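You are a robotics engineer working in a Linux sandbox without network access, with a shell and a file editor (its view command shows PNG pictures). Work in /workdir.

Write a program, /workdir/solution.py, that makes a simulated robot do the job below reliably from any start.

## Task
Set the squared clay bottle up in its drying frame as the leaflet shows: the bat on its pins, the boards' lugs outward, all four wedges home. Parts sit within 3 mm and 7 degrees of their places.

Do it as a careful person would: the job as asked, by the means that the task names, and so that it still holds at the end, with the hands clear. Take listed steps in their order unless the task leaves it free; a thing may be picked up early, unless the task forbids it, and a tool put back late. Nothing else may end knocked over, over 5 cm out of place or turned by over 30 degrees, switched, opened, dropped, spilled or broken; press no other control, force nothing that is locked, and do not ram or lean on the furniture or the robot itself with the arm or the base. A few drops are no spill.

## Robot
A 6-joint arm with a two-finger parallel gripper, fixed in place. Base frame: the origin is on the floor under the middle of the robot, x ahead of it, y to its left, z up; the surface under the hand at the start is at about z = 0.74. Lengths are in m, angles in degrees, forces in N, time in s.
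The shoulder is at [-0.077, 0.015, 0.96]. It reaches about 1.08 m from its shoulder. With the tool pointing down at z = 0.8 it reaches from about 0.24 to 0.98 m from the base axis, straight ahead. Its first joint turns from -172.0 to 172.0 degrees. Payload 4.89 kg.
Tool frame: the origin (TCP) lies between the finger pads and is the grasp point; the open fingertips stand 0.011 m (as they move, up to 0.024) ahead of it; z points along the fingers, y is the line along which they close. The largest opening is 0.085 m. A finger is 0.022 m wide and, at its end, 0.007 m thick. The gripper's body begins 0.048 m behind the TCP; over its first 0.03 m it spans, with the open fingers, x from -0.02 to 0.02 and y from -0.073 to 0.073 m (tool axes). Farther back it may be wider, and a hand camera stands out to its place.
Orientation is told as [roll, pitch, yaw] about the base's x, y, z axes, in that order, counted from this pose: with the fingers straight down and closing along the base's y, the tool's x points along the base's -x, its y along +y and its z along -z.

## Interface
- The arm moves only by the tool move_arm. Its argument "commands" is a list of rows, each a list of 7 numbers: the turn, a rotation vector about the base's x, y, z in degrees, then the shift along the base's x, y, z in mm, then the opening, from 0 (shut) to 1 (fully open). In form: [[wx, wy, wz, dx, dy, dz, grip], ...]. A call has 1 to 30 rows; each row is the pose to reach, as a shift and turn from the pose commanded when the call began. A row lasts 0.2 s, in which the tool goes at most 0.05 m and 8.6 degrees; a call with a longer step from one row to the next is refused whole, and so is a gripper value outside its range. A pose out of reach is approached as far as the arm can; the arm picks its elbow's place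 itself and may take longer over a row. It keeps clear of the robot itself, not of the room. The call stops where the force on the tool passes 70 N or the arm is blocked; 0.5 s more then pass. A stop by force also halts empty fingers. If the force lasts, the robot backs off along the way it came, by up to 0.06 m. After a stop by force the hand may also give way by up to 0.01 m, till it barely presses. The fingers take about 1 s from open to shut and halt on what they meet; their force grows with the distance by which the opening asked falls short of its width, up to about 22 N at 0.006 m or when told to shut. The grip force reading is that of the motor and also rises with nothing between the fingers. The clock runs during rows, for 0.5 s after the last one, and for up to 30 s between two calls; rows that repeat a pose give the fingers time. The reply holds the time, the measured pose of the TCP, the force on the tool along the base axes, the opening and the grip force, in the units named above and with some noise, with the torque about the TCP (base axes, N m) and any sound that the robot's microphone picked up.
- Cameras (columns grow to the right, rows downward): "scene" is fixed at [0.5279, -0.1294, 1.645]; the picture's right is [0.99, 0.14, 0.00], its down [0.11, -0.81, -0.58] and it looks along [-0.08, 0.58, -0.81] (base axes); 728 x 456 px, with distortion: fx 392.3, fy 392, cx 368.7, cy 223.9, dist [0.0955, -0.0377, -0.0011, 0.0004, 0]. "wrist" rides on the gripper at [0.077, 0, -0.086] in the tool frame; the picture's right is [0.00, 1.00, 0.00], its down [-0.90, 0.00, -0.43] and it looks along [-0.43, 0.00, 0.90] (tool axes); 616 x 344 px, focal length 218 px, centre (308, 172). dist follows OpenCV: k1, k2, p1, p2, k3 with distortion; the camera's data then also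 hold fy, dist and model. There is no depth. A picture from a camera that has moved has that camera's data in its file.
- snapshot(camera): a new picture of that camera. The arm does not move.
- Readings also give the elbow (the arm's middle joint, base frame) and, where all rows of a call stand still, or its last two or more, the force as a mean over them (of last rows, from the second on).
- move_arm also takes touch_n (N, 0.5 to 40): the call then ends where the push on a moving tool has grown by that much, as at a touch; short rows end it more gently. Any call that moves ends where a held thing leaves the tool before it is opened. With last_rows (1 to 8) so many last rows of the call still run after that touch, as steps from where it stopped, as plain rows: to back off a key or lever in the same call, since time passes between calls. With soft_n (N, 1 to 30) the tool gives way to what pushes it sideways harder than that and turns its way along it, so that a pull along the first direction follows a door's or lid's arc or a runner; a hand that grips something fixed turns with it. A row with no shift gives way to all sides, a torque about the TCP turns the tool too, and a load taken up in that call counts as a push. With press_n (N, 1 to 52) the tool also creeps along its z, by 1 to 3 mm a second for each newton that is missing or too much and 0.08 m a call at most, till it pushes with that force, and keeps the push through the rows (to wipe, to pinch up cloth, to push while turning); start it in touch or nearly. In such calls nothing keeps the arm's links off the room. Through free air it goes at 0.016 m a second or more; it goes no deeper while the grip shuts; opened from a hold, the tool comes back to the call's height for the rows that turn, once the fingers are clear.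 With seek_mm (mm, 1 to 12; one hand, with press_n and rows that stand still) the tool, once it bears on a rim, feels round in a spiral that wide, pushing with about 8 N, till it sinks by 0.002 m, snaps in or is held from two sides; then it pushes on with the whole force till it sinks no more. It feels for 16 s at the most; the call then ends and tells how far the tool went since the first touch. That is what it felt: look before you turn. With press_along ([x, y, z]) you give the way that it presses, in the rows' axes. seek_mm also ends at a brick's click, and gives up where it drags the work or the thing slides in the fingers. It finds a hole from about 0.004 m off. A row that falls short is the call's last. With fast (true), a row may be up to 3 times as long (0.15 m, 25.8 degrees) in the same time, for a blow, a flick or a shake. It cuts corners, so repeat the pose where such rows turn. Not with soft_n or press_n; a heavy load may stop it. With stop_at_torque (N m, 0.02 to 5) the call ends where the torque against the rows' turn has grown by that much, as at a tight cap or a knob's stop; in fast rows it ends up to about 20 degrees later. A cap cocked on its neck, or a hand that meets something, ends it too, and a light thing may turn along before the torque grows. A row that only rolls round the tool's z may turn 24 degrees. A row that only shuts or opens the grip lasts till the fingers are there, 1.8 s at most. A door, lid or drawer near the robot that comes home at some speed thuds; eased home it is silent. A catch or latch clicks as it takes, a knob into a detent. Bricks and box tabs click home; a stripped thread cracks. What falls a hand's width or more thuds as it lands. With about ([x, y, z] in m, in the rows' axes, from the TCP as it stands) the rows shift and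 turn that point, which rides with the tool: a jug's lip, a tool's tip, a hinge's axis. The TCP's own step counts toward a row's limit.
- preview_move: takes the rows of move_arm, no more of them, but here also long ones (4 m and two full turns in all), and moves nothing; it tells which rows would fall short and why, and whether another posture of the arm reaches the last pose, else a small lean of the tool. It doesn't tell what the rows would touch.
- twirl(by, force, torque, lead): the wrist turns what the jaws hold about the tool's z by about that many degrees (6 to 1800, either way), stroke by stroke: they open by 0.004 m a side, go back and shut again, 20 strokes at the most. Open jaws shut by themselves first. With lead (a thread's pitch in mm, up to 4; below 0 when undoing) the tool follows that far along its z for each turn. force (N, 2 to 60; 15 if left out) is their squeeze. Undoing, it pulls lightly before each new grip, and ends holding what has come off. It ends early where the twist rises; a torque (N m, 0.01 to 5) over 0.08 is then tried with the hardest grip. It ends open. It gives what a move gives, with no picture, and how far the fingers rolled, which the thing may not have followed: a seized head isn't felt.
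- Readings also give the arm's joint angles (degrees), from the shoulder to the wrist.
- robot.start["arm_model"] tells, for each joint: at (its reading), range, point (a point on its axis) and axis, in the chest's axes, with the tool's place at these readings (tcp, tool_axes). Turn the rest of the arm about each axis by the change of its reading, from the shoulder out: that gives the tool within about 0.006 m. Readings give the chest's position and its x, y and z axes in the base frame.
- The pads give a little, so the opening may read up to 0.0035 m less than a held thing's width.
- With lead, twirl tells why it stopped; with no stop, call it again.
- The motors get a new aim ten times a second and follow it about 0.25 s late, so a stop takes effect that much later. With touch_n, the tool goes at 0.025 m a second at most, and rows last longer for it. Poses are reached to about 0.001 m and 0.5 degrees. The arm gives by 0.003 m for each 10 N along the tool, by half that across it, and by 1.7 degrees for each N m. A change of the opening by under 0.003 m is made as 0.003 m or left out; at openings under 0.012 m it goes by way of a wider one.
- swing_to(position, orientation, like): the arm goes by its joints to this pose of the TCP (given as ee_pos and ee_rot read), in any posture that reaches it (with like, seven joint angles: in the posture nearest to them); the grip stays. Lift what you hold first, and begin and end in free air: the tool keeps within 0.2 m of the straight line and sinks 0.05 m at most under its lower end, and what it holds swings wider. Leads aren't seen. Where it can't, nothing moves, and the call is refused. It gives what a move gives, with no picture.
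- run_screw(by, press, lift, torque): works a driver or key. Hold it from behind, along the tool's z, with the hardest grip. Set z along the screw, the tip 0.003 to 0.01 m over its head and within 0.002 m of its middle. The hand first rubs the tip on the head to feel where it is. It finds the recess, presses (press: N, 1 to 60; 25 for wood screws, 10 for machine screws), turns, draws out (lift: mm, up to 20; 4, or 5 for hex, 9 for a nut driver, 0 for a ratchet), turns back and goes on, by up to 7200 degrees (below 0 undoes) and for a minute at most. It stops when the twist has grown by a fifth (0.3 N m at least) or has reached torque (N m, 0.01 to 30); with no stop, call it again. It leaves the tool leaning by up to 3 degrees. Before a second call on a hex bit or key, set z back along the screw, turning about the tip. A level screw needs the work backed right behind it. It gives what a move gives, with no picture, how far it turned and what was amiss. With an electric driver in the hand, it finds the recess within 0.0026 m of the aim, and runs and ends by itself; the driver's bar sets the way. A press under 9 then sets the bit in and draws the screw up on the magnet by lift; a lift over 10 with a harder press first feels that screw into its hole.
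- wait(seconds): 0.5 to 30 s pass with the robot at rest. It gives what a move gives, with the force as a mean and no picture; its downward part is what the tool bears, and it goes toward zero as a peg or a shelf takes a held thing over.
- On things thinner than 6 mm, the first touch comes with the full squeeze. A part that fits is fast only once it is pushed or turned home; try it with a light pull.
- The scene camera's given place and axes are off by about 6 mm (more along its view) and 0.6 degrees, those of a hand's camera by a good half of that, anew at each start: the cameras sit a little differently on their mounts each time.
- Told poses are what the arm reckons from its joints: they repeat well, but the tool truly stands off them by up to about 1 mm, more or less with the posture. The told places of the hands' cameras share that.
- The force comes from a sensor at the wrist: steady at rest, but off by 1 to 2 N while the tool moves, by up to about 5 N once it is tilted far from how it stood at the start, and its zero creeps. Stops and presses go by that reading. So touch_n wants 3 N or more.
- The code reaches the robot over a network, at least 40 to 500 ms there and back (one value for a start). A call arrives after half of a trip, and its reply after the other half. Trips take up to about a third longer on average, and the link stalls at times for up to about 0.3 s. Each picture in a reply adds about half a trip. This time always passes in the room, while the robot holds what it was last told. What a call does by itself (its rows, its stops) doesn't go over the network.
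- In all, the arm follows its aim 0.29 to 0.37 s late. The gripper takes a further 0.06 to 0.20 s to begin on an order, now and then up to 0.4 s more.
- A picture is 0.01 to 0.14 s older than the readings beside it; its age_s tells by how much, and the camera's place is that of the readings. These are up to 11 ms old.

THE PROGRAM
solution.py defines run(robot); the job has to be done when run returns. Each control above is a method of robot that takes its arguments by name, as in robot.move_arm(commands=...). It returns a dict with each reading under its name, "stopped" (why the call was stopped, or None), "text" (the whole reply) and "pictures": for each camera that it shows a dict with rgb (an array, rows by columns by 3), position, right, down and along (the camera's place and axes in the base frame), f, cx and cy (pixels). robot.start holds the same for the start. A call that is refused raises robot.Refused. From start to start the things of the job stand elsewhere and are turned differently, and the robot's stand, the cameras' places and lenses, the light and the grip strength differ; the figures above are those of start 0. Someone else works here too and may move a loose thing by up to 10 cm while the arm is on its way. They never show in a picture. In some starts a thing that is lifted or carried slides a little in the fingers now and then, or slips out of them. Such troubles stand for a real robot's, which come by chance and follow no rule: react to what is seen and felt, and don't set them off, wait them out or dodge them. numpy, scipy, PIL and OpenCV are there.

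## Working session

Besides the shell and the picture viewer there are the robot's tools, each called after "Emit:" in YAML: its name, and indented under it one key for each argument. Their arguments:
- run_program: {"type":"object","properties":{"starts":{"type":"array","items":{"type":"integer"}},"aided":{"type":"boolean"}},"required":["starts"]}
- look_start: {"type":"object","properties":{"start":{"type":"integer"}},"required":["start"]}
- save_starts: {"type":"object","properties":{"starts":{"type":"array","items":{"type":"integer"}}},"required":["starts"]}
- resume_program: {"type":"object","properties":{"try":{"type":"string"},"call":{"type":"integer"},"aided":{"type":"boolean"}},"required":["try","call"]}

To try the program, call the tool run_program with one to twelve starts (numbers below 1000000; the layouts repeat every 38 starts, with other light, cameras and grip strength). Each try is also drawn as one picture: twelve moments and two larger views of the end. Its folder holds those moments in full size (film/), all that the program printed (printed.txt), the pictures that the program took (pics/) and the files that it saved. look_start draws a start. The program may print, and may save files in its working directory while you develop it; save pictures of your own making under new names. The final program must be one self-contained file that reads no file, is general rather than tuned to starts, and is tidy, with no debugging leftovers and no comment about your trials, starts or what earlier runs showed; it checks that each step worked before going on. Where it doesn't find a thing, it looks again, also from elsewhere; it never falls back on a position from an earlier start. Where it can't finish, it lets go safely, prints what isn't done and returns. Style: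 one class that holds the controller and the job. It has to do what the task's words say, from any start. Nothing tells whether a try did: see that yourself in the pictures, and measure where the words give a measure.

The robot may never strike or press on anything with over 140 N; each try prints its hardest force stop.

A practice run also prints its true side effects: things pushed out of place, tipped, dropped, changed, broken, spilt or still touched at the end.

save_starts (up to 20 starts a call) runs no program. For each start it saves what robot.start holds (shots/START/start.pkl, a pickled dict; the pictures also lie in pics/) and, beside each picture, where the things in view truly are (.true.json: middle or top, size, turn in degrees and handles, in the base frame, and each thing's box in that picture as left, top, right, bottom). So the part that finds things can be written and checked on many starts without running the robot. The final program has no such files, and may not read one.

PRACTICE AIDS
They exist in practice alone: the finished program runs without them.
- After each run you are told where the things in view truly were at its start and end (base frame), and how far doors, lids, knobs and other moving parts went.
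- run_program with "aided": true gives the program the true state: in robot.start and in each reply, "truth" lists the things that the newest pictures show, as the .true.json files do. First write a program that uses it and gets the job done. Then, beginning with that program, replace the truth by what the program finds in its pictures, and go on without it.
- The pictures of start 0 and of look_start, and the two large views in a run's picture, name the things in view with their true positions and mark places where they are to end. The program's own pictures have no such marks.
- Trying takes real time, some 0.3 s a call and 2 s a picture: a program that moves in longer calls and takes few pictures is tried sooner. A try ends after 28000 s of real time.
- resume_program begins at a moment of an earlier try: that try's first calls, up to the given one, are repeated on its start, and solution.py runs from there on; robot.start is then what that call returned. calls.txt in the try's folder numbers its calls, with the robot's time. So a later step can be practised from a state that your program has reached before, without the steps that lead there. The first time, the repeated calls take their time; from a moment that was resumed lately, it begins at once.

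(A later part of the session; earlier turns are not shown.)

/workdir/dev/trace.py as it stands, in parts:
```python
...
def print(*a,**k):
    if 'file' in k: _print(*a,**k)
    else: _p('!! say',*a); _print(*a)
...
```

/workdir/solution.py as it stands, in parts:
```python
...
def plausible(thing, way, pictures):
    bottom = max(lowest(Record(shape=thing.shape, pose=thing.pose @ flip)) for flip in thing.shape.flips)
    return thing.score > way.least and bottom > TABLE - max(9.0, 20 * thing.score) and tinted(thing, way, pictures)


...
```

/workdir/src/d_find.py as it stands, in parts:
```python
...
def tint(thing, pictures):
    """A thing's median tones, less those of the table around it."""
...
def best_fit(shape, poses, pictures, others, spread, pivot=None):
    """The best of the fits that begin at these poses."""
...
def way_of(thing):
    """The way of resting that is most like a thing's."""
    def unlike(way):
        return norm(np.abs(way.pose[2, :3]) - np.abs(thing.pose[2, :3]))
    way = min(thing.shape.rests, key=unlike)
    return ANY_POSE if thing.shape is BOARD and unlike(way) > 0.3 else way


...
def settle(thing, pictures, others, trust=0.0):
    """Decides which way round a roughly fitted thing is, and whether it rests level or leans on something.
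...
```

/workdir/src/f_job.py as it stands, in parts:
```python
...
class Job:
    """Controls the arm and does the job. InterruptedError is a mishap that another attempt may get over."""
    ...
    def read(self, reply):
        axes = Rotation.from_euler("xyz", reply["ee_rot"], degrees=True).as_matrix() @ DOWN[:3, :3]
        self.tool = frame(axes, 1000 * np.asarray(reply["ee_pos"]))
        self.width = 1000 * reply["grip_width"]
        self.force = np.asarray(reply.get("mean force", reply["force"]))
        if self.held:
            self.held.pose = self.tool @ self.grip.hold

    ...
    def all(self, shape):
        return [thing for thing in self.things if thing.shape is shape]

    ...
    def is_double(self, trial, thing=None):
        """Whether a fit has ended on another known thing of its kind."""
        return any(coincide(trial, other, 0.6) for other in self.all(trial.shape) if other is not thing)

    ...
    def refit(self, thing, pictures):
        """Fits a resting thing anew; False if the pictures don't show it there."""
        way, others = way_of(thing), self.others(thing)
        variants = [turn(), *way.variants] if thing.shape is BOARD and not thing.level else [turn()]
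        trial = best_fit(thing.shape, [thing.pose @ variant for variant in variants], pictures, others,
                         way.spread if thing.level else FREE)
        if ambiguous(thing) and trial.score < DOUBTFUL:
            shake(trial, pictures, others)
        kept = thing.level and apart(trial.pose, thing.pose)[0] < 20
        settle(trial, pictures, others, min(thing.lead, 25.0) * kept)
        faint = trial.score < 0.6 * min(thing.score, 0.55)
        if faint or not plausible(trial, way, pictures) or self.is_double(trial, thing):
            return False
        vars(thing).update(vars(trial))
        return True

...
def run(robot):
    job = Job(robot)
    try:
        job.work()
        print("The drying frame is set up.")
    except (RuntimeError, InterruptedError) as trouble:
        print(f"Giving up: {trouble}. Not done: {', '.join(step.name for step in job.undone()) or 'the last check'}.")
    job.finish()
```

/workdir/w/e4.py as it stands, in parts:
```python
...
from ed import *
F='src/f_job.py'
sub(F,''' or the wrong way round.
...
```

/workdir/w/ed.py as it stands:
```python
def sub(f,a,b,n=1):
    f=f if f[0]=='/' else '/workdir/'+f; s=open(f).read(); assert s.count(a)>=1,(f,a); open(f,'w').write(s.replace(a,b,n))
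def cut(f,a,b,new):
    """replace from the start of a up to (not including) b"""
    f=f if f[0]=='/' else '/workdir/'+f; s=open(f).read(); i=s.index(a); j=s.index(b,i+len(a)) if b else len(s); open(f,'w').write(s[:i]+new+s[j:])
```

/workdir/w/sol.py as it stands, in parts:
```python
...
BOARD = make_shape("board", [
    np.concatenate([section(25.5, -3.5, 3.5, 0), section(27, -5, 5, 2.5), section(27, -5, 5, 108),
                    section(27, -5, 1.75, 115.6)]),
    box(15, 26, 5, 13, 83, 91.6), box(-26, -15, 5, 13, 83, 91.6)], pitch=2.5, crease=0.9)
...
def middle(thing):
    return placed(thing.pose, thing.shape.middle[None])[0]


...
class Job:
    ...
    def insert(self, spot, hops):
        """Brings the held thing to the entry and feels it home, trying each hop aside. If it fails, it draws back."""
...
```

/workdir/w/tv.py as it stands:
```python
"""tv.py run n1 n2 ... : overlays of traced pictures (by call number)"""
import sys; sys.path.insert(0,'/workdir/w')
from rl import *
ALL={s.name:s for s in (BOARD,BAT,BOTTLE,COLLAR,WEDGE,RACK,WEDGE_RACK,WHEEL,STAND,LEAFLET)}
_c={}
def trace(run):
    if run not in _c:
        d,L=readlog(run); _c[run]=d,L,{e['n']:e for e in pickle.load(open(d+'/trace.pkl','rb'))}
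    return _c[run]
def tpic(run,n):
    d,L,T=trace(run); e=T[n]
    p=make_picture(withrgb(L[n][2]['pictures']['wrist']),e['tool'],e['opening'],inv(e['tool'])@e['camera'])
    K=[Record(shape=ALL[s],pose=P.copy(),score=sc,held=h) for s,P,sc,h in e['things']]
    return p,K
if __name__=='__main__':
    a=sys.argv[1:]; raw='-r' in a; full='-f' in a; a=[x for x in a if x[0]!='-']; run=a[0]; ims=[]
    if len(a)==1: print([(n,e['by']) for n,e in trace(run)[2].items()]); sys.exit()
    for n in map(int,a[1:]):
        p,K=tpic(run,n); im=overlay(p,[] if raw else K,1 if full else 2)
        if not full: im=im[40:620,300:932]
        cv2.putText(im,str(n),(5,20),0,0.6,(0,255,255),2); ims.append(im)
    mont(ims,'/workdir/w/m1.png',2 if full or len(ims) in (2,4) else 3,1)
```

```bash
cd /workdir && for s in 2023 2024 2026 2027 2028; do echo "== $s"; grep "!!\|found collar\|take collar" runs/036_start$s/trace.txt | grep -v "SLID\|(test)\|!! search\|!! lose" | cut -c1-150 | head -26; done
```

```text
== 2023
[282 t626] take board cost 13.2 to !! table grasp (0.0 -12.5 79.2 | -54.3 -54.3 -77.6) out 2
[381 t842] take collar cost 1.7 to bat grasp (67.0 46.6 26.5 | 0.0 180.0 0.0) out 1
[400 t887] found collar[564, -62, 906] 0.59 Linf t36~ | missing []
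[409 t920]   lean 3.5 !!
[423 t958] take collar cost 5.0 to bat grasp (-67.0 -46.6 26.5 | 180.0 -0.0 0.0) out 2
[442 t998] found collar[577, -68, 906] 0.60 Linf t27~ | missing []
[455 t1047] take collar cost 5.1 to bat grasp (46.6 -67.0 26.5 | 127.3 127.3 0.0) out 2
[618 t1402]   feel (14.0, 1.2) left 6.7 !!
[634 t1441] !! say The drying frame is set up.
== 2024
[103 t236]   weight 2.03 !!
[219 t466] take board cost 17.5 to !! table grasp (2.4 -19.2 9.3 | -33.6 -43.8 -80.6) out 1
[302 t619] !! move away board[580, -38, 851] 0.54 L58 t0
[306 t630] take board cost 3.3 to !! table grasp (0.0 19.6 97.4 | 94.2 -94.2 49.0) out 1
[330 t679] !! move away board[543, 0, 851] 0.52 L81 t0
[335 t689] take board cost 1.8 to !! table grasp (-19.8 0.0 123.6 | 171.7 0.0 54.1) out 1
[357 t732]   feel () left 19.8 !!
[358 t734]   insert board rack 1 False short 53.1 !!
[473 t966] take collar cost 1.7 to bat grasp (-67.0 -46.6 26.5 | 180.0 -0.0 0.0) out 1
[491 t1006] found collar[595, 0, 900] 0.66 Linf t26~ | missing []
[504 t1063] take collar cost 5.1 to bat grasp (-46.6 67.0 26.5 | 127.3 -127.3 -0.0) out 2
[523 t1101] found collar[565, -15, 905] 0.69 Linf t37~ | missing []
[532 t1135]   lean 2.5 !!
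[546 t1172] take collar cost 5.0 to bat grasp (-67.0 -46.6 26.5 | 180.0 -0.0 0.0) out 2
[567 t1214]   feel () left 28.0 !!
[568 t1216]   insert bat 1 False short 102.5 !!
[572 t1225]   feel () left 28.6 !!
[573 t1227]   insert bat 1 False short 102.8 !!
[583 t1242]   feel () left 28.3 !!
[585 t1246]   feel () left 28.7 !!
[587 t1250]   feel () left 28.3 !!
[588 t1252]   insert bat 3 False short 103.0 !!
[598 t1267]   feel () left 28.3 !!
[600 t1271]   feel () left 28.2 !!
[602 t1276]   feel () left 28.3 !!
[604 t1280]   feel () left 28.7 !!
== 2026
[247 t542] take board cost 11.4 to !! table grasp (0.0 -16.5 15.2 | -54.3 -54.3 -77.6) out 1
[341 t730] take collar cost 1.7 to bat grasp (-46.6 -67.0 26.5 | 127.3 127.3 0.0) out 1
[441 t951] !! move away wedge[407, 549, 894] 0.52 L19 t0
[447 t965] take wedge cost 2.7 to !! table grasp (0.0 19.1 33.3 | 107.3 -107.3 33.8) out 1
[468 t1010]   feel () left 8.2 !!
[471 t1016] !! move away wedge[407, 485, 894] 0.62 L25 t0
[477 t1031] take wedge cost 2.8 to !! table grasp (0.0 19.1 33.3 | 107.3 107.3 -33.8) out 1
[501 t1079] !! move away collar[375, 517, 893] 0.66 Linf t0
[506 t1091] take collar cost 9.8 to !! table grasp (46.6 -67.0 26.5 | 127.3 127.3 0.0) out 1
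[527 t1128] !! move away board[402, 489, 851] 0.67 L66 t0
[533 t1143] take board cost 4.0 to !! table grasp (0.0 19.6 97.4 | 94.2 94.2 -49.0) out 1
[556 t1190] !! move away board[349, 490, 851] 0.66 L76 t0
[562 t1203] take board cost 1.8 to !! table grasp (-21.7 0.0 121.0 | 166.3 0.0 68.9) out 1
[690 t1463] take collar cost 1.7 to bat grasp (-67.0 46.6 26.5 | 180.0 0.0 0.0) out 1
[708 t1504] found collar[364, 506, 901] 0.70 Linf t30~ | missing []
[717 t1543]   lean 4.5 !!
[721 t1552] take collar cost 5.1 to bat grasp (46.6 67.0 26.5 | 127.3 -127.3 0.0) out 2
[740 t1593] found collar[365, 506, 900] 0.69 Linf t26~ | missing []
[749 t1619]   lean 4.5 !!
[753 t1629] take collar cost 2.1 to bat grasp (46.6 67.0 26.5 | 127.3 -127.3 0.0) out 1
[929 t2001] !! say The drying frame is set up.
== 2027
[318 t712] take collar cost 1.7 to bat grasp (46.6 -67.0 26.5 | 127.3 127.3 0.0) out 1
[336 t755] found collar[385, 506, 900] 0.64 Linf t26~ | missing []
[345 t793]   lean 3.5 !!
[360 t834] take collar cost 5.1 to bat grasp (67.0 46.6 26.5 | 0.0 180.0 0.0) out 2
[378 t873] found collar[385, 526, 900] 0.60 Linf t26~ | missing []
[391 t923] take collar cost 5.1 to bat grasp (-46.6 67.0 26.5 | 127.3 -127.3 -0.0) out 2
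[565 t1310] !! say The drying frame is set up.
== 2028
[54 t140] !! move away bottle[496, 317, 815] 0.51 Linf t0
[59 t180] take bottle cost 9.0 to !! table grasp (0.0 0.0 147.1 | 127.3 127.3 0.0) out 1
[304 t711] take board cost 14.8 to !! table grasp (2.4 -16.3 93.2 | -59.6 50.0 81.7) out 1
[391 t898] !! move away board[472, 418, 852] 0.48 L58 t0
[397 t912] take board cost 3.7 to !! table grasp (0.0 19.6 97.4 | 94.2 94.2 -49.0) out 1
[420 t960] !! move away board[420, 418, 852] 0.41 L58 t0
[425 t971] take board cost 1.7 to !! table grasp (-19.8 0.0 123.6 | 171.7 0.0 54.1) out 1
[447 t1018]   feel () left 21.1 !!
[448 t1019]   insert board rack 1 False short 52.9 !!
[559 t1253] take collar cost 1.8 to bat grasp (67.0 -46.6 26.5 | 0.0 180.0 0.0) out 1
[576 t1293] found collar[435, 457, 903] 0.55 Linf t28~ | missing []
[589 t1342] take collar cost 2.1 to bat grasp (67.0 -46.6 26.5 | 0.0 180.0 0.0) out 1
[606 t1379] found collar[448, 423, 906] 0.60 Linf t36~ | missing []
[615 t1428]   lean 2.5 !!
[629 t1466] take collar cost 5.1 to bat grasp (46.6 -67.0 26.5 | 127.3 127.3 0.0) out 2
[804 t1855] !! say The drying frame is set up.
```

```bash
cd /workdir && sed -n 1,24p src/d_find.py; cat > w/t_k8.py <<'E'
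import sys; sys.path.insert(0,'/workdir/w')
from tv import *
run='036_start2025'; d,L,T=trace(run)
for e in (727,740):
    ns=[n for n in sorted(T) if n<=e][-2:]; P=[tpic(run,n)[0] for n in ns]; K=tpic(run,719 if 719 in T else 717)[1]
    b=min((k for k in K if k.shape is BOARD),key=lambda k:norm(middle(k)-[614,418,851])); O=[k for k in K if k is not b and not k.held]
    way=way_of(b); tr=best_fit(BOARD,[b.pose],P,O,way.spread); settle(tr,P,O,25.)
    print(ns,tr.score,tr.level,middle(tr),tint(tr,P),way.tints,[tint(tr,[p]) for p in P])
E
python w/t_k8.py; python w/tv.py -f 036_start2025 725 727
```

```text
# ---------------------------------------------------------------- finding things

def tones(picture):
    """Brightness, redness and blueness of each pixel, as logarithms."""
    red, green, blue = np.log(blur(picture.rgb.astype(np.float32), 0.8) + 8).transpose(2, 0, 1)
    return np.dstack([(red + green + blue) / 3, red - green, blue - red])


def tint(thing, pictures):
    """A thing's median tones, less those of the table around it."""
    found = []
    around = middle(thing) * [1, 1, 0] + np.concatenate([ring(r, TABLE) for r in (60, 100, 140, 180)])
    for picture in pictures:
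        both = []
        for points in (placed(thing.pose, thing.shape.inner), around):
            pixels = project(picture, points)[0][None]
            usable = sample(picture.usable, pixels, cv2.INTER_NEAREST)[0] > 0
            both.append(sample(picture.tones, pixels)[0, usable])
        if min(map(len, both)) > 10:
            found.append(np.median(both[0], 0) - np.median(both[1], 0))
    return np.median(found, 0) if found else np.zeros(3)

[724, 727] 0.632375555223234 False [613.52 418.05 851.92] [-0.53  0.04 -0.28] [[-0.7  -0.15 -0.25]
 [ 0.9   0.12  0.35]] [array([-1.06,  0.08, -0.54], dtype=float32), array([ 0.01, -0.01, -0.03], dtype=float32)]
[737, 740] 0.6087757293901309 False [613.78 417.96 851.79] [-0.57  0.05 -0.28] [[-0.7  -0.15 -0.25]
 [ 0.9   0.12  0.35]] [array([-1.15,  0.11, -0.54], dtype=float32), array([ 0.01, -0.01, -0.03], dtype=float32)]Traceback (most recent call last):
  File "/workdir/w/tv.py", line 19, in <module>
    p,K=tpic(run,n); im=overlay(p,[] if raw else K,1 if full else 2)
        ~~~~^^^^^^^
  File "/workdir/w/tv.py", line 11, in tpic
    d,L,T=trace(run); e=T[n]
                        ~^^^
KeyError: 725
```

```bash
cd /workdir && cat > w/e5.py <<'E'
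import sys; sys.path.insert(0,'/workdir/w')
from ed import *
F='src/f_job.py'
sub(F,'''        if faint or not plausible(trial, way, pictures) or self.is_double(trial, thing):
''','''        likely = any(plausible(trial, way, views) for views in (pictures, *zip(pictures)))
        if faint or not likely or self.is_double(trial, thing):
''')
E
python w/e5.py && python build.py && awk 'length>120{print FILENAME": "FNR}' src/*.py; python - <<'E'
import ast,re
s=open('/workdir/solution.py').read(); t=ast.parse(s)
names=set()
for n in ast.walk(t):
    if isinstance(n,(ast.FunctionDef,ast.ClassDef)): names.add(n.name)
    if isinstance(n,ast.Name) and isinstance(n.ctx,ast.Store): names.add(n.id)
    if isinstance(n,ast.alias): names.add(n.asname or n.name)
print([n for n in names if len(re.findall(r'\b%s\b'%re.escape(n),s))<2], sum(isinstance(n,ast.ClassDef) for n in ast.walk(t)))
print(re.findall(r'open\(|pickle|truth|start \d|aided',s))
E
python - <<'E'
import sys; sys.path.insert(0,'/workdir/w')
from tv import *
run='036_start2025'; P=[tpic(run,n)[0] for n in (724,727)]; K=tpic(run,717)[1]
J=Job.__new__(Job); J.things=[Record(shape=k.shape,pose=k.pose,score=.6,level=True,lead=60) for k in K if not k.held]
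b=min(J.all(BOARD),key=lambda k:norm(middle(k)-[614,418,851])); print(J.refit(b,P),J.refit(b,[]))
E
cat src/b_camera.py src/c_fit.py
```

```text
2066 lines
['__init__', 'run'] 1
[]
True False


# ---------------------------------------------------------------- pictures

MOUNT = shift(77, 0, -86) @ turn(y=-25.5) @ turn(z=90)


def make_picture(data, tool, opening, mount):
    rgb = np.asarray(data["rgb"])
    picture = Record(rgb=rgb, f=data["f"], centre=np.array([data["cx"] - 0.5, data["cy"] - 0.5]),
                     tool=tool, opening=opening, slopes=None)
    picture.tones = tones(picture)
    set_mount(picture, mount)
    return picture


def set_mount(picture, mount):
    """Puts the camera on the hand, and blanks what the fingers hide from it."""
    picture.camera = picture.tool @ mount
    hidden = np.ones(picture.rgb.shape[:2], np.uint8)
    hidden[3:-3, 3:-3] = 0
    for corners in finger_boxes(picture.opening) + [box(-20, 20, -40, 40, -60, -48)]:
        corners = np.clip(corners, [-14, -99, -65], [14, 99, 99])
        pixels, _ = project(picture, placed(picture.tool, corners))
        cv2.fillConvexPoly(hidden, cv2.convexHull(pixels.round().astype(np.int32)), 1)
    picture.usable = 1 - cv2.dilate(hidden, np.ones((7, 7), np.uint8))


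def project(picture, points):
    local = (points - picture.camera[:3, 3]) @ picture.camera[:3, :3]
    depth = np.maximum(local[..., 2], 1.0)
    return local[..., :2] / depth[..., None] * picture.f + picture.centre, depth


def rays_through(picture, pixels):
    rays = np.concatenate([(pixels - picture.centre) / picture.f, np.ones_like(pixels[..., :1])], -1)
    return rays @ picture.camera[:3, :3].T


def on_level(picture, pixels, z):
    """Where the rays through these pixels meet the height z."""
    rays = rays_through(picture, pixels)
    return picture.camera[:3, 3] + rays * (z - picture.camera[2, 3]) / np.minimum(rays[..., 2:], -1e-6)


def sample(image, pixels, method=cv2.INTER_LINEAR):
    grid = pixels.reshape(-1, pixels.shape[-2], 2).astype(np.float32)
    return cv2.remap(image, grid, None, method).reshape(pixels.shape[:-1] + image.shape[2:])


def viewpoint(target, distance, azimuth, slant=0.0):
    """The tool pose whose camera sees the target clear of the fingers, looking slant away from straight down."""
    sight = turn(z=azimuth) @ turn(y=-slant)
    pose = sight @ turn(y=12) @ DOWN
    pose[:3, 3] = target + distance * sight[:3, 2] - pose[:3, :3] @ MOUNT[:3, 3]
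    return pose


def level_grid(centre, reach, step):
    """Points of a level square; its rows go along y."""
    steps = np.arange(-reach, reach + step / 2, step)
    x, y = np.meshgrid(centre[0] + steps, centre[1] + steps)
    return np.dstack([x, y, np.full(x.shape, centre[2])]).astype(np.float32)


def from_above(picture, image, grid, slant=60.0):
    """An image of this picture, redrawn on a level grid, and where it is valid."""
    pixels, _ = project(picture, grid)
    rays = grid - picture.camera[:3, 3]
    steep = np.hypot(rays[..., 0], rays[..., 1]) < -rays[..., 2] * np.tan(np.radians(slant))
    return sample(image, pixels), steep & (sample(picture.usable, pixels, cv2.INTER_NEAREST) > 0)


def blur(image, sigma):
    return cv2.GaussianBlur(image, (0, 0), sigma)


def grain_matches(pictures, table, step=1.6):
    """Spots of the table's grain, as pixels in two pictures each."""
    centre = np.mean([picture.camera[:3, 3] for picture in pictures], 0)
    grid = level_grid([centre[0], centre[1], table], 680, step)
    layers = []
    for picture in pictures:
        grey, valid = from_above(picture, np.log(picture.rgb[..., 1:].mean(2, dtype=np.float32) + 8), grid, 52)
        grain = blur(grey, 1.0) - blur(grey, 4.0)
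        strong = cv2.dilate((np.abs(grain) > 0.2).astype(np.uint8), np.ones((9, 9), np.uint8)) > 0
        grain /= np.sqrt(blur(grain ** 2, 6.0) + 1e-4)
        valid = cv2.erode((valid & ~strong).astype(np.uint8), np.ones((19, 19), np.uint8))
        layers.append((np.clip(128 + 45 * grain, 0, 255).astype(np.uint8), valid))
    matches = []
    for i, (grain, valid) in enumerate(layers):
        spots = cv2.goodFeaturesToTrack(grain, 250, 0.05, 10, mask=valid, blockSize=13)
        for j in range(i + 1, len(layers) if spots is not None else 0):
            here = spots[layers[j][1][spots[:, 0, 1].astype(int), spots[:, 0, 0].astype(int)] > 0]
            if len(here) < 8:
                continue
            there, found, error = cv2.calcOpticalFlowPyrLK(grain, layers[j][0], here, None, maxLevel=1)
            good = (found[:, 0] > 0) & (error[:, 0] < 22)
            ends = [grid[0, 0] + np.pad(step * cells[good, 0], ((0, 0), (0, 1))) for cells in (here, there)]
            one, other = pictures[i], pictures[j]
            matches.append((one, project(one, ends[0])[0], other, project(other, ends[1])[0]))
    return matches


def calibrate(pictures):
    """How the camera truly sits on the hand: the way in which the table's grain overlaps between pictures."""
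    def mount_for(state):
        return shift(*state[3:6]) @ MOUNT @ turn(*state[:3])

    def misfit(state):
        mount = mount_for(state)
        for picture in pictures:
            picture.camera = picture.tool @ mount
        gaps = [(on_level(one, here, TABLE + state[6]) - on_level(other, there, TABLE + state[6]))[:, :2].ravel()
                for one, here, other, there in matches]
        return np.concatenate(gaps + [state * [0.2, 0.2, 0.2, 0.02, 0.02, 0.02, 0.2]])

    state = np.zeros(7)
    for scale in (1.5, 0.5, 0.4):
        matches = grain_matches(pictures, TABLE + state[6])
        state = least_squares(misfit, state, loss="cauchy", f_scale=scale).x
        for picture in pictures:
            set_mount(picture, mount_for(state))
    return mount_for(state)


def told_camera(data):
    axes = Rotation.from_matrix(np.stack([data["right"], data["down"], data["along"]], 1)).as_matrix()
    return frame(axes, 1000 * np.asarray(data["position"]))


def tool_from_camera(camera, offset):
    """The camera's told pose is finer than the tool's, but it is off by a fixed turn and shift."""
    return frame(turn(*offset[:3])[:3, :3] @ camera[:3, :3], camera[:3, 3] + offset[3:]) @ inv(MOUNT)


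# ---------------------------------------------------------------- fitting shapes to pictures

def middle(thing):
    return placed(thing.pose, thing.shape.middle[None])[0]


def blocked(shape, points, eye):
    """Which points the shape hides from the eye, all in the shape's frame."""
    near = shape.planes[:, :3] @ points.T + shape.planes[:, 3:]
    far = shape.planes[:, :3] @ eye[:, None] + shape.planes[:, 3:]
    crossing = near / np.where(near == far, 1e-9, near - far)
    enter = np.maximum.reduceat(np.where(near > 0, np.where(far > 0, 2.0, crossing), 0.0), shape.first)
    leave = np.minimum.reduceat(np.where(far > 0, crossing, 1.0), shape.first)
    return (enter < leave).any(0)


def outline(thing, picture, others=(), spacing=1.6):
    """The points on a thing's edges that this picture should show, with their pixels and normals there."""
    shape, eye = thing.shape, picture.camera[:3, 3]
    own_eye = placed(inv(thing.pose), eye[None])[0]
    sight = own_eye - shape.points
    one, other = (sight * shape.one).sum(1) > 0, (sight * shape.other).sum(1) > 0
    index = np.flatnonzero(np.where(shape.sharp, one | other, one != other))
    scale = picture.f / norm(own_eye - shape.middle)
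    index = index[:int(len(index) * min(1.0, shape.pitch * scale / spacing))]
    points = placed(thing.pose, shape.points[index])
    pixels, depth = project(picture, points)
    along = project(picture, points + shape.along[index] @ thing.pose[:3, :3].T)[0] - pixels
    cell = np.clip(pixels.round().astype(int), 0, np.array(picture.usable.shape[::-1]) - 1)
    long_enough = norm(along, axis=1) * depth > (0.12 + 0.06 * (index % 4)) * picture.f
    keep = (picture.usable[cell[:, 1], cell[:, 0]] > 0) & long_enough & (points[:, 2] > TABLE - 6)
    if keep.any():
        keep[keep] = ~blocked(shape, shape.lifted[index[keep]], own_eye)
    ray = unit(middle(thing) - eye)
    for rival in others:
        if rival is not thing and keep.any() and \
                norm(np.cross(middle(rival) - eye, ray)) < rival.shape.radius + shape.radius:
            back = inv(rival.pose)
            starts = points[keep] + unit(eye - points[keep])
            keep[keep] = ~blocked(rival.shape, placed(back, starts), placed(back, eye[None])[0])
    return Record(picture=picture, index=index[keep], pixels=pixels[keep],
                  normals=unit(along[keep])[:, ::-1] * [1, -1])


def slopes(picture):
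    """The picture's layers of colour gradients, each with the steepness from which on one counts as an edge."""
    if picture.slopes is None:
        rgb = blur(picture.rgb.astype(np.float32), 0.7)
        dx, dy = (cv2.Sobel(rgb, -1, k, 1 - k, scale=1 / 8) for k in (1, 0))
        light = blur(rgb.mean(2), 4.0) + 25
        grain = np.median((np.sqrt((dx ** 2 + dy ** 2).sum(2)) / light)[picture.usable > 0])
        picture.slopes = [Record(dx=dx, dy=dy, edge=light * (0.012 + 1.8 * grain))]
    return picture.slopes


def overlaid(pictures):
    """The last picture, with only those edges that most of them share: of a held thing, not of what passes behind."""
    return Record(**{**vars(pictures[-1]), "slopes": [layer for picture in pictures for layer in slopes(picture)]})


def snap_to_edges(seen, reach):
    """For each outline point: how far along its normal the likeliest edge lies, and how much like an edge that is."""
    steps = np.arange(-reach - 0.5, reach + 0.6, 0.5)
    normal = seen.normals[:, None, :].astype(np.float32)
    spots = seen.pixels[:, None] + steps[:, None] * normal
    profiles = []
    for layer in slopes(seen.picture):
        dx, dy = sample(layer.dx, spots), sample(layer.dy, spots)
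        across = norm(dx * normal[..., :1] + dy * normal[..., 1:], axis=2)
        askew = norm(dx * normal[..., 1:] - dy * normal[..., :1], axis=2)
        profiles.append([across, np.maximum(across - askew, 0)] / sample(layer.edge, seen.pixels[None])[0, :, None])
    across, strength = np.sort(profiles, 0)[(len(profiles) - 1) // 2]
    before, peak, after = across[:, :-2], across[:, 1:-1], across[:, 2:]
    merit = (strength ** 2 / (1 + strength ** 2))[:, 1:-1] * ((peak > before) & (peak >= after))
    best = (np.arange(len(merit)), (merit * np.exp(-0.5 * (steps[1:-1] / reach) ** 2)).argmax(1))
    nudge = 0.25 * (before[best] - after[best]) / np.minimum(before[best] - 2 * peak[best] + after[best], -1e-6)
    return steps[1:-1][best[1]] + np.clip(nudge, -0.25, 0.25), merit[best]


def edge_offsets(thing, picture, others):
    """For each of a thing's edge points, the offset of a clear edge: inf if there is none, nan if out of sight."""
    offsets = np.full(len(thing.shape.points), np.nan)
    for seen in outlines(thing, [picture], others):
        offset, merit = snap_to_edges(seen, 1.5)
        offsets[seen.index] = np.where(merit > 0.3, offset, np.inf)
    return offsets


def outlines(thing, pictures, others, spacing=1.6):
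    return [seen for seen in (outline(thing, picture, others, spacing) for picture in pictures) if len(seen.index) > 3]


def agreement(thing, pictures, others=(), slack=1.0):
    """The share of the expected edge points that are there, and their number."""
    found = (snap_to_edges(seen, 1.5 * slack) for seen in outlines(thing, pictures, others, 1.6 * slack))
    merits = [merit * np.exp(-0.5 * (offset / (0.7 * slack)) ** 2) for offset, merit in found]
    merits = np.concatenate(merits) if merits else np.zeros(0)
    return merits.sum() / (len(merits) + 5), len(merits)


def nudged(pose, pivot, state):
    """A pose, turned and shifted by six numbers along the pivot's axes."""
    return pivot @ shift(*state[3:]) @ turn(*state[:3]) @ inv(pivot) @ pose


def fit(thing, pictures, others, spread, pivot=None, reaches=(5, 3, 2, 1.5)):
    """Moves a thing onto its edges. spread tells how far it may turn and shift along the pivot's axes."""
    pivot = shift(*middle(thing)) if pivot is None else pivot
    start, state = thing.pose, np.zeros(6)
    prior = np.diag(np.asarray(spread, float) ** -2.0)
    for reach in reaches:
        rows, offsets, merits = [], [], []
        for seen in outlines(thing, pictures, others):
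            offset, merit = snap_to_edges(seen, reach)
            picture, points = seen.picture, placed(thing.pose, thing.shape.points[seen.index])
            slant = (seen.normals * (seen.pixels - picture.centre)).sum(1, keepdims=True)
            pull = np.hstack([picture.f * seen.normals, -slant]) / project(picture, points)[1][:, None]
            pull = pull @ picture.camera[:3, :3].T @ pivot[:3, :3]
            lever = placed(inv(pivot), points) - state[3:]
            rows.append(np.hstack([np.radians(np.cross(lever, pull)), pull]))
            offsets.append(offset)
            merits.append(merit)
        if not rows:
            break
        rows, offsets, merits = np.concatenate(rows), np.concatenate(offsets), np.concatenate(merits)
        step = np.zeros(6)
        for scale in (reach, reach / 2, reach / 3, reach / 4):
            weights = merits / (1 + ((offsets - rows @ step) / scale) ** 2)
            step = np.linalg.solve(rows.T @ (rows * weights[:, None]) + prior,
                                   rows.T @ (offsets * weights) - prior @ state)
        state += step
        thing.pose = nudged(start, pivot, state)
    return agreement(thing, pictures, others)[0]
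```

```bash
cd /workdir && python - <<'E'
import sys; sys.path.insert(0,'/workdir/w')
from ed import *
sub('src/f_job.py','    except (RuntimeError, InterruptedError) as trouble:','    except Exception as trouble:')
E
python build.py && tail -12 solution.py && cp solution.py w/final_037.py && rm -rf w/src_037 && cp -r src w/src_037 && md5sum solution.py
```

```text
2066 lines
        with suppress(InterruptedError):
            self.follow(line(self.tool, raised(self.tool, max(self.tool[2, 3], 1080.0)), 20))


def run(robot):
    job = Job(robot)
    try:
        job.work()
        print("The drying frame is set up.")
    except Exception as trouble:
        print(f"Giving up: {trouble}. Not done: {', '.join(step.name for step in job.undone()) or 'the last check'}.")
    job.finish()
a271d234ea03cd2fa0ab24a4395f42fb  solution.py
```

Emit:
run_program:
  starts: [3007,3008,3009,3010,3011,3012]

```text
start 3007: the program ran to its end; ended at 1607 s after 764 calls; force stops 0; side effects: none; picture: runs/037_start3007/film.png
truly, at the start (base frame, m): slotted bat middle [0.321, 0.763, 0.783], turned -41.0 degrees; squared clay bottle middle [0.424, 0.643, 0.815], turned -34.0 degrees; wooden collar middle [0.61, 0.561, 0.748], turned -64.0 degrees; drying board middle [0.543, 0.438, 0.746], turned 82.0 degrees; drying board middle [0.408, 0.248, 0.746], turned 94.0 degrees; drying board middle [0.455, 0.387, 0.746], turned -138.0 degrees; drying board middle [0.527, 0.293, 0.746], turned -14.0 degrees; red wedge middle [0.058, 0.832, 0.777], turned -73.0 degrees; red wedge middle [0.104, 0.846, 0.777], turned -73.0 degrees; red wedge middle [0.15, 0.86, 0.777], turned -73.0 degrees; red wedge middle [0.196, 0.874, 0.777], turned -73.0 degrees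; wedge rack middle [0.133, 0.855, 0.762], turned -73.0 degrees
truly, at the end (base frame, m): slotted bat middle [0.375, 0.517, 0.798], turned -45.0 degrees; squared clay bottle middle [0.375, 0.517, 0.887], turned 46.0 degrees; wooden collar middle [0.375, 0.517, 0.894], turned 135.0 degrees; drying board middle [0.348, 0.543, 0.852], turned -135.0 degrees; drying board middle [0.401, 0.543, 0.852], turned 135.0 degrees; drying board middle [0.402, 0.491, 0.852], turned 45.0 degrees; drying board middle [0.349, 0.49, 0.852], turned -45.0 degrees; red wedge middle [0.343, 0.485, 0.895], turned -45.0 degrees; red wedge middle [0.406, 0.485, 0.895], turned 45.0 degrees; red wedge middle [0.407, 0.549, 0.895], turned 135.0 degrees; red wedge middle [0.343, 0.549, 0.895], turned -135.0 degrees; bat rest middle [0.321, 0.763, 0.755], turned -66.0 degrees
Trying again: the board slipped out of the fingers.
Trying again: the board slipped out of the fingers.
Trying again: the board slipped out of the fingers.
Trying again: the board slipped out of the fingers.
Trying again: the wedge slipped out of the fingers.
The drying frame is set up.

start 3008: the program ran to its end; ended at 1254 s after 550 calls; force stops 0; side effects: none; picture: runs/037_start3008/film.png
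truly, at the start (base frame, m): slotted bat middle [0.4, 0.68, 0.783], turned -10.0 degrees; squared clay bottle middle [0.592, 0.409, 0.815], turned -30.0 degrees; wooden collar middle [0.811, 0.592, 0.748], turned 43.0 degrees; drying board middle [0.695, 0.34, 0.746], turned -116.0 degrees; drying board middle [0.432, 0.339, 0.746], turned 106.0 degrees; drying board middle [0.64, 0.449, 0.746], turned -136.0 degrees; drying board middle [0.59, 0.225, 0.798], turned 113.0 degrees; red wedge middle [0.16, 0.706, 0.777], turned -33.0 degrees; red wedge middle [0.186, 0.747, 0.777], turned -33.0 degrees; red wedge middle [0.212, 0.787, 0.777], turned -33.0 degrees; red wedge middle [0.238, 0.827, 0.777], turned -33.0 degrees
truly, at the end (base frame, m): slotted bat middle [0.516, 0.517, 0.798], turned -45.0 degrees; squared clay bottle middle [0.516, 0.517, 0.887], turned -45.0 degrees; wooden collar middle [0.517, 0.517, 0.894], turned 135.0 degrees; drying board middle [0.489, 0.543, 0.852], turned -135.0 degrees; drying board middle [0.49, 0.49, 0.852], turned -45.0 degrees; drying board middle [0.542, 0.49, 0.852], turned 45.0 degrees; drying board middle [0.543, 0.543, 0.852], turned 135.0 degrees; red wedge middle [0.548, 0.549, 0.895], turned 135.0 degrees; red wedge middle [0.484, 0.485, 0.895], turned -45.0 degrees; red wedge middle [0.548, 0.485, 0.895], turned 45.0 degrees; red wedge middle [0.485, 0.549, 0.895], turned -135.0 degrees; bat rest middle [0.4, 0.68, 0.755], turned -35.0 degrees
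The drying frame is set up.

start 3009: the program ran to its end; ended at 1097 s after 532 calls; force stops 0; side effects: none; picture: runs/037_start3009/film.png
truly, at the start (base frame, m): slotted bat middle [0.36, 0.623, 0.783], turned -24.0 degrees; squared clay bottle middle [0.621, 0.297, 0.815], turned -40.0 degrees; wooden collar middle [0.711, 0.454, 0.748], turned 49.0 degrees; drying board middle [0.802, 0.113, 0.746], turned 160.0 degrees; drying board middle [0.825, 0.363, 0.746], turned -52.0 degrees; drying board middle [0.439, 0.122, 0.746], turned 84.0 degrees; drying board middle [0.528, 0.269, 0.746], turned -131.0 degrees; red wedge middle [0.101, 0.75, 0.777], turned -78.0 degrees; red wedge middle [0.148, 0.76, 0.777], turned -78.0 degrees; red wedge middle [0.194, 0.77, 0.777], turned -78.0 degrees; red wedge middle [0.241, 0.78, 0.777], turned -78.0 degrees; wedge rack middle [0.177, 0.766, 0.762], turned -78.0 degrees
truly, at the end (base frame, m): slotted bat middle [0.446, 0.446, 0.798], turned -45.0 degrees; squared clay bottle middle [0.446, 0.446, 0.887], turned 44.0 degrees; wooden collar middle [0.446, 0.445, 0.894], turned 44.0 degrees; drying board middle [0.472, 0.419, 0.852], turned 45.0 degrees; drying board middle [0.419, 0.42, 0.852], turned -46.0 degrees; drying board middle [0.472, 0.473, 0.852], turned 134.0 degrees; drying board middle [0.419, 0.473, 0.852], turned -136.0 degrees; red wedge middle [0.414, 0.478, 0.895], turned -136.0 degrees; red wedge middle [0.414, 0.414, 0.895], turned -46.0 degrees; red wedge middle [0.477, 0.414, 0.895], turned 44.0 degrees; red wedge middle [0.478, 0.477, 0.895], turned 135.0 degrees; bat rest middle [0.36, 0.623, 0.755], turned -49.0 degrees; leaflet middle [0.521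, 0.809, 0.873], turned -46.0 degrees
The drying frame is set up.

start 3010: the program ran to its end; ended at 1055 s after 500 calls; force stops 0; side effects: none; picture: runs/037_start3010/film.png
truly, at the start (base frame, m): slotted bat middle [0.44, 0.699, 0.783], turned -31.0 degrees; squared clay bottle middle [0.648, 0.57, 0.815], turned 144.0 degrees; wooden collar middle [0.782, 0.471, 0.748], turned -65.0 degrees; drying board middle [0.412, 0.419, 0.746], turned 4.0 degrees; drying board middle [0.656, 0.258, 0.798], turned 115.0 degrees; drying board middle [0.868, 0.146, 0.798], turned 73.0 degrees; drying board middle [0.486, 0.248, 0.746], turned 110.0 degrees; red wedge middle [0.239, 0.741, 0.777], turned -39.0 degrees; red wedge middle [0.269, 0.778, 0.777], turned -39.0 degrees; red wedge middle [0.299, 0.816, 0.777], turned -39.0 degrees; red wedge middle [0.328, 0.853, 0.777], turned -39.0 degrees
truly, at the end (base frame, m): slotted bat middle [0.552, 0.481, 0.798], turned -45.0 degrees; squared clay bottle middle [0.552, 0.482, 0.887], turned -135.0 degrees; wooden collar middle [0.551, 0.481, 0.894], turned -45.0 degrees; drying board middle [0.578, 0.454, 0.852], turned 46.0 degrees; drying board middle [0.525, 0.509, 0.852], turned -135.0 degrees; drying board middle [0.578, 0.508, 0.852], turned 135.0 degrees; drying board middle [0.525, 0.455, 0.852], turned -45.0 degrees; red wedge middle [0.519, 0.513, 0.895], turned -135.0 degrees; red wedge middle [0.52, 0.45, 0.895], turned -45.0 degrees; red wedge middle [0.584, 0.449, 0.895], turned 46.0 degrees; red wedge middle [0.584, 0.513, 0.895], turned 135.0 degrees; bat rest middle [0.44, 0.699, 0.755], turned -56.0 degrees
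The drying frame is set up.

start 3011: the program ran to its end; ended at 1326 s after 560 calls; force stops 0; side effects: none; picture: runs/037_start3011/film.png
truly, at the start (base frame, m): slotted bat middle [0.593, 0.169, 0.783], turned -82.0 degrees; squared clay bottle middle [0.757, -0.007, 0.815], turned -154.0 degrees; wooden collar middle [0.782, -0.235, 0.748], turned -41.0 degrees; drying board middle [0.801, -0.426, 0.746], turned -153.0 degrees; drying board middle [0.599, -0.53, 0.746], turned -27.0 degrees; drying board middle [0.468, -0.31, 0.746], turned 125.0 degrees; drying board middle [0.622, -0.207, 0.746], turned 170.0 degrees; red wedge middle [0.579, 0.426, 0.777], turned -127.0 degrees; red wedge middle [0.617, 0.397, 0.777], turned -127.0 degrees; red wedge middle [0.655, 0.368, 0.777], turned -127.0 degrees; red wedge middle [0.693, 0.339, 0.777], turned -127.0 degrees; board rack middle [0.62, -0.405, 0.753], turned -90.0 degrees
truly, at the end (base frame, m): slotted bat middle [0.58, -0.05, 0.798], turned -90.0 degrees; squared clay bottle middle [0.58, -0.05, 0.887], turned -90.0 degrees; wooden collar middle [0.581, -0.051, 0.894], turned -180.0 degrees; drying board middle [0.542, -0.05, 0.852], turned -90.0 degrees; drying board middle [0.617, -0.05, 0.852], turned 91.0 degrees; drying board middle [0.58, -0.012, 0.852], turned -179.0 degrees; drying board middle [0.579, -0.087, 0.852], turned 0.0 degrees; red wedge middle [0.626, -0.051, 0.895], turned 90.0 degrees; red wedge middle [0.581, -0.096, 0.895], turned 0.0 degrees; red wedge middle [0.535, -0.051, 0.895], turned -90.0 degrees; red wedge middle [0.58, -0.005, 0.895], turned -179.0 degrees; bat rest middle [0.593, 0.169, 0.755], turned -107.0 degrees
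The drying frame is set up.

start 3012: the program ran to its end; ended at 1201 s after 538 calls; force stops 0; side effects: none; picture: runs/037_start3012/film.png
truly, at the start (base frame, m): slotted bat middle [0.684, 0.211, 0.783], turned -74.0 degrees; squared clay bottle middle [0.751, -0.007, 0.815], turned 168.0 degrees; wooden collar middle [0.798, -0.167, 0.748], turned 157.0 degrees; drying board middle [0.395, -0.337, 0.798], turned 32.0 degrees; drying board middle [0.468, -0.253, 0.746], turned 18.0 degrees; drying board middle [0.467, -0.17, 0.756], turned 176.0 degrees; drying board middle [0.606, -0.279, 0.746], turned -79.0 degrees; red wedge middle [0.491, 0.385, 0.777], turned -69.0 degrees; red wedge middle [0.535, 0.402, 0.777], turned -69.0 degrees; red wedge middle [0.58, 0.419, 0.777], turned -69.0 degrees; red wedge middle [0.625, 0.436, 0.777], turned -69.0 degrees; wedge rack middle [0.564, 0.413, 0.762], turned -69.0 degrees
truly, at the end (base frame, m): slotted bat middle [0.581, -0.001, 0.798], turned -90.0 degrees; squared clay bottle middle [0.581, -0.001, 0.887], turned 180.0 degrees; wooden collar middle [0.58, -0.001, 0.894], turned 180.0 degrees; drying board middle [0.618, -0.002, 0.852], turned 90.0 degrees; drying board middle [0.543, -0.001, 0.852], turned -91.0 degrees; drying board middle [0.581, 0.036, 0.852], turned 180.0 degrees; drying board middle [0.581, -0.038, 0.852], turned 0.0 degrees; red wedge middle [0.58, 0.044, 0.895], turned -179.0 degrees; red wedge middle [0.626, -0.001, 0.895], turned 90.0 degrees; red wedge middle [0.535, -0.001, 0.895], turned -90.0 degrees; red wedge middle [0.58, -0.046, 0.895], turned 0.0 degrees; bat rest middle [0.684, 0.211, 0.755], turned -99.0 degrees
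The drying frame is set up.
```

```bash
cd /workdir && md5sum solution.py w/final_037.py && wc -l solution.py && ls runs | tail -8
```

```text
a271d234ea03cd2fa0ab24a4395f42fb  solution.py
a271d234ea03cd2fa0ab24a4395f42fb  w/final_037.py
2066 solution.py
036_start2027
036_start2028
037_start3007
037_start3008
037_start3009
037_start3010
037_start3011
037_start3012
```

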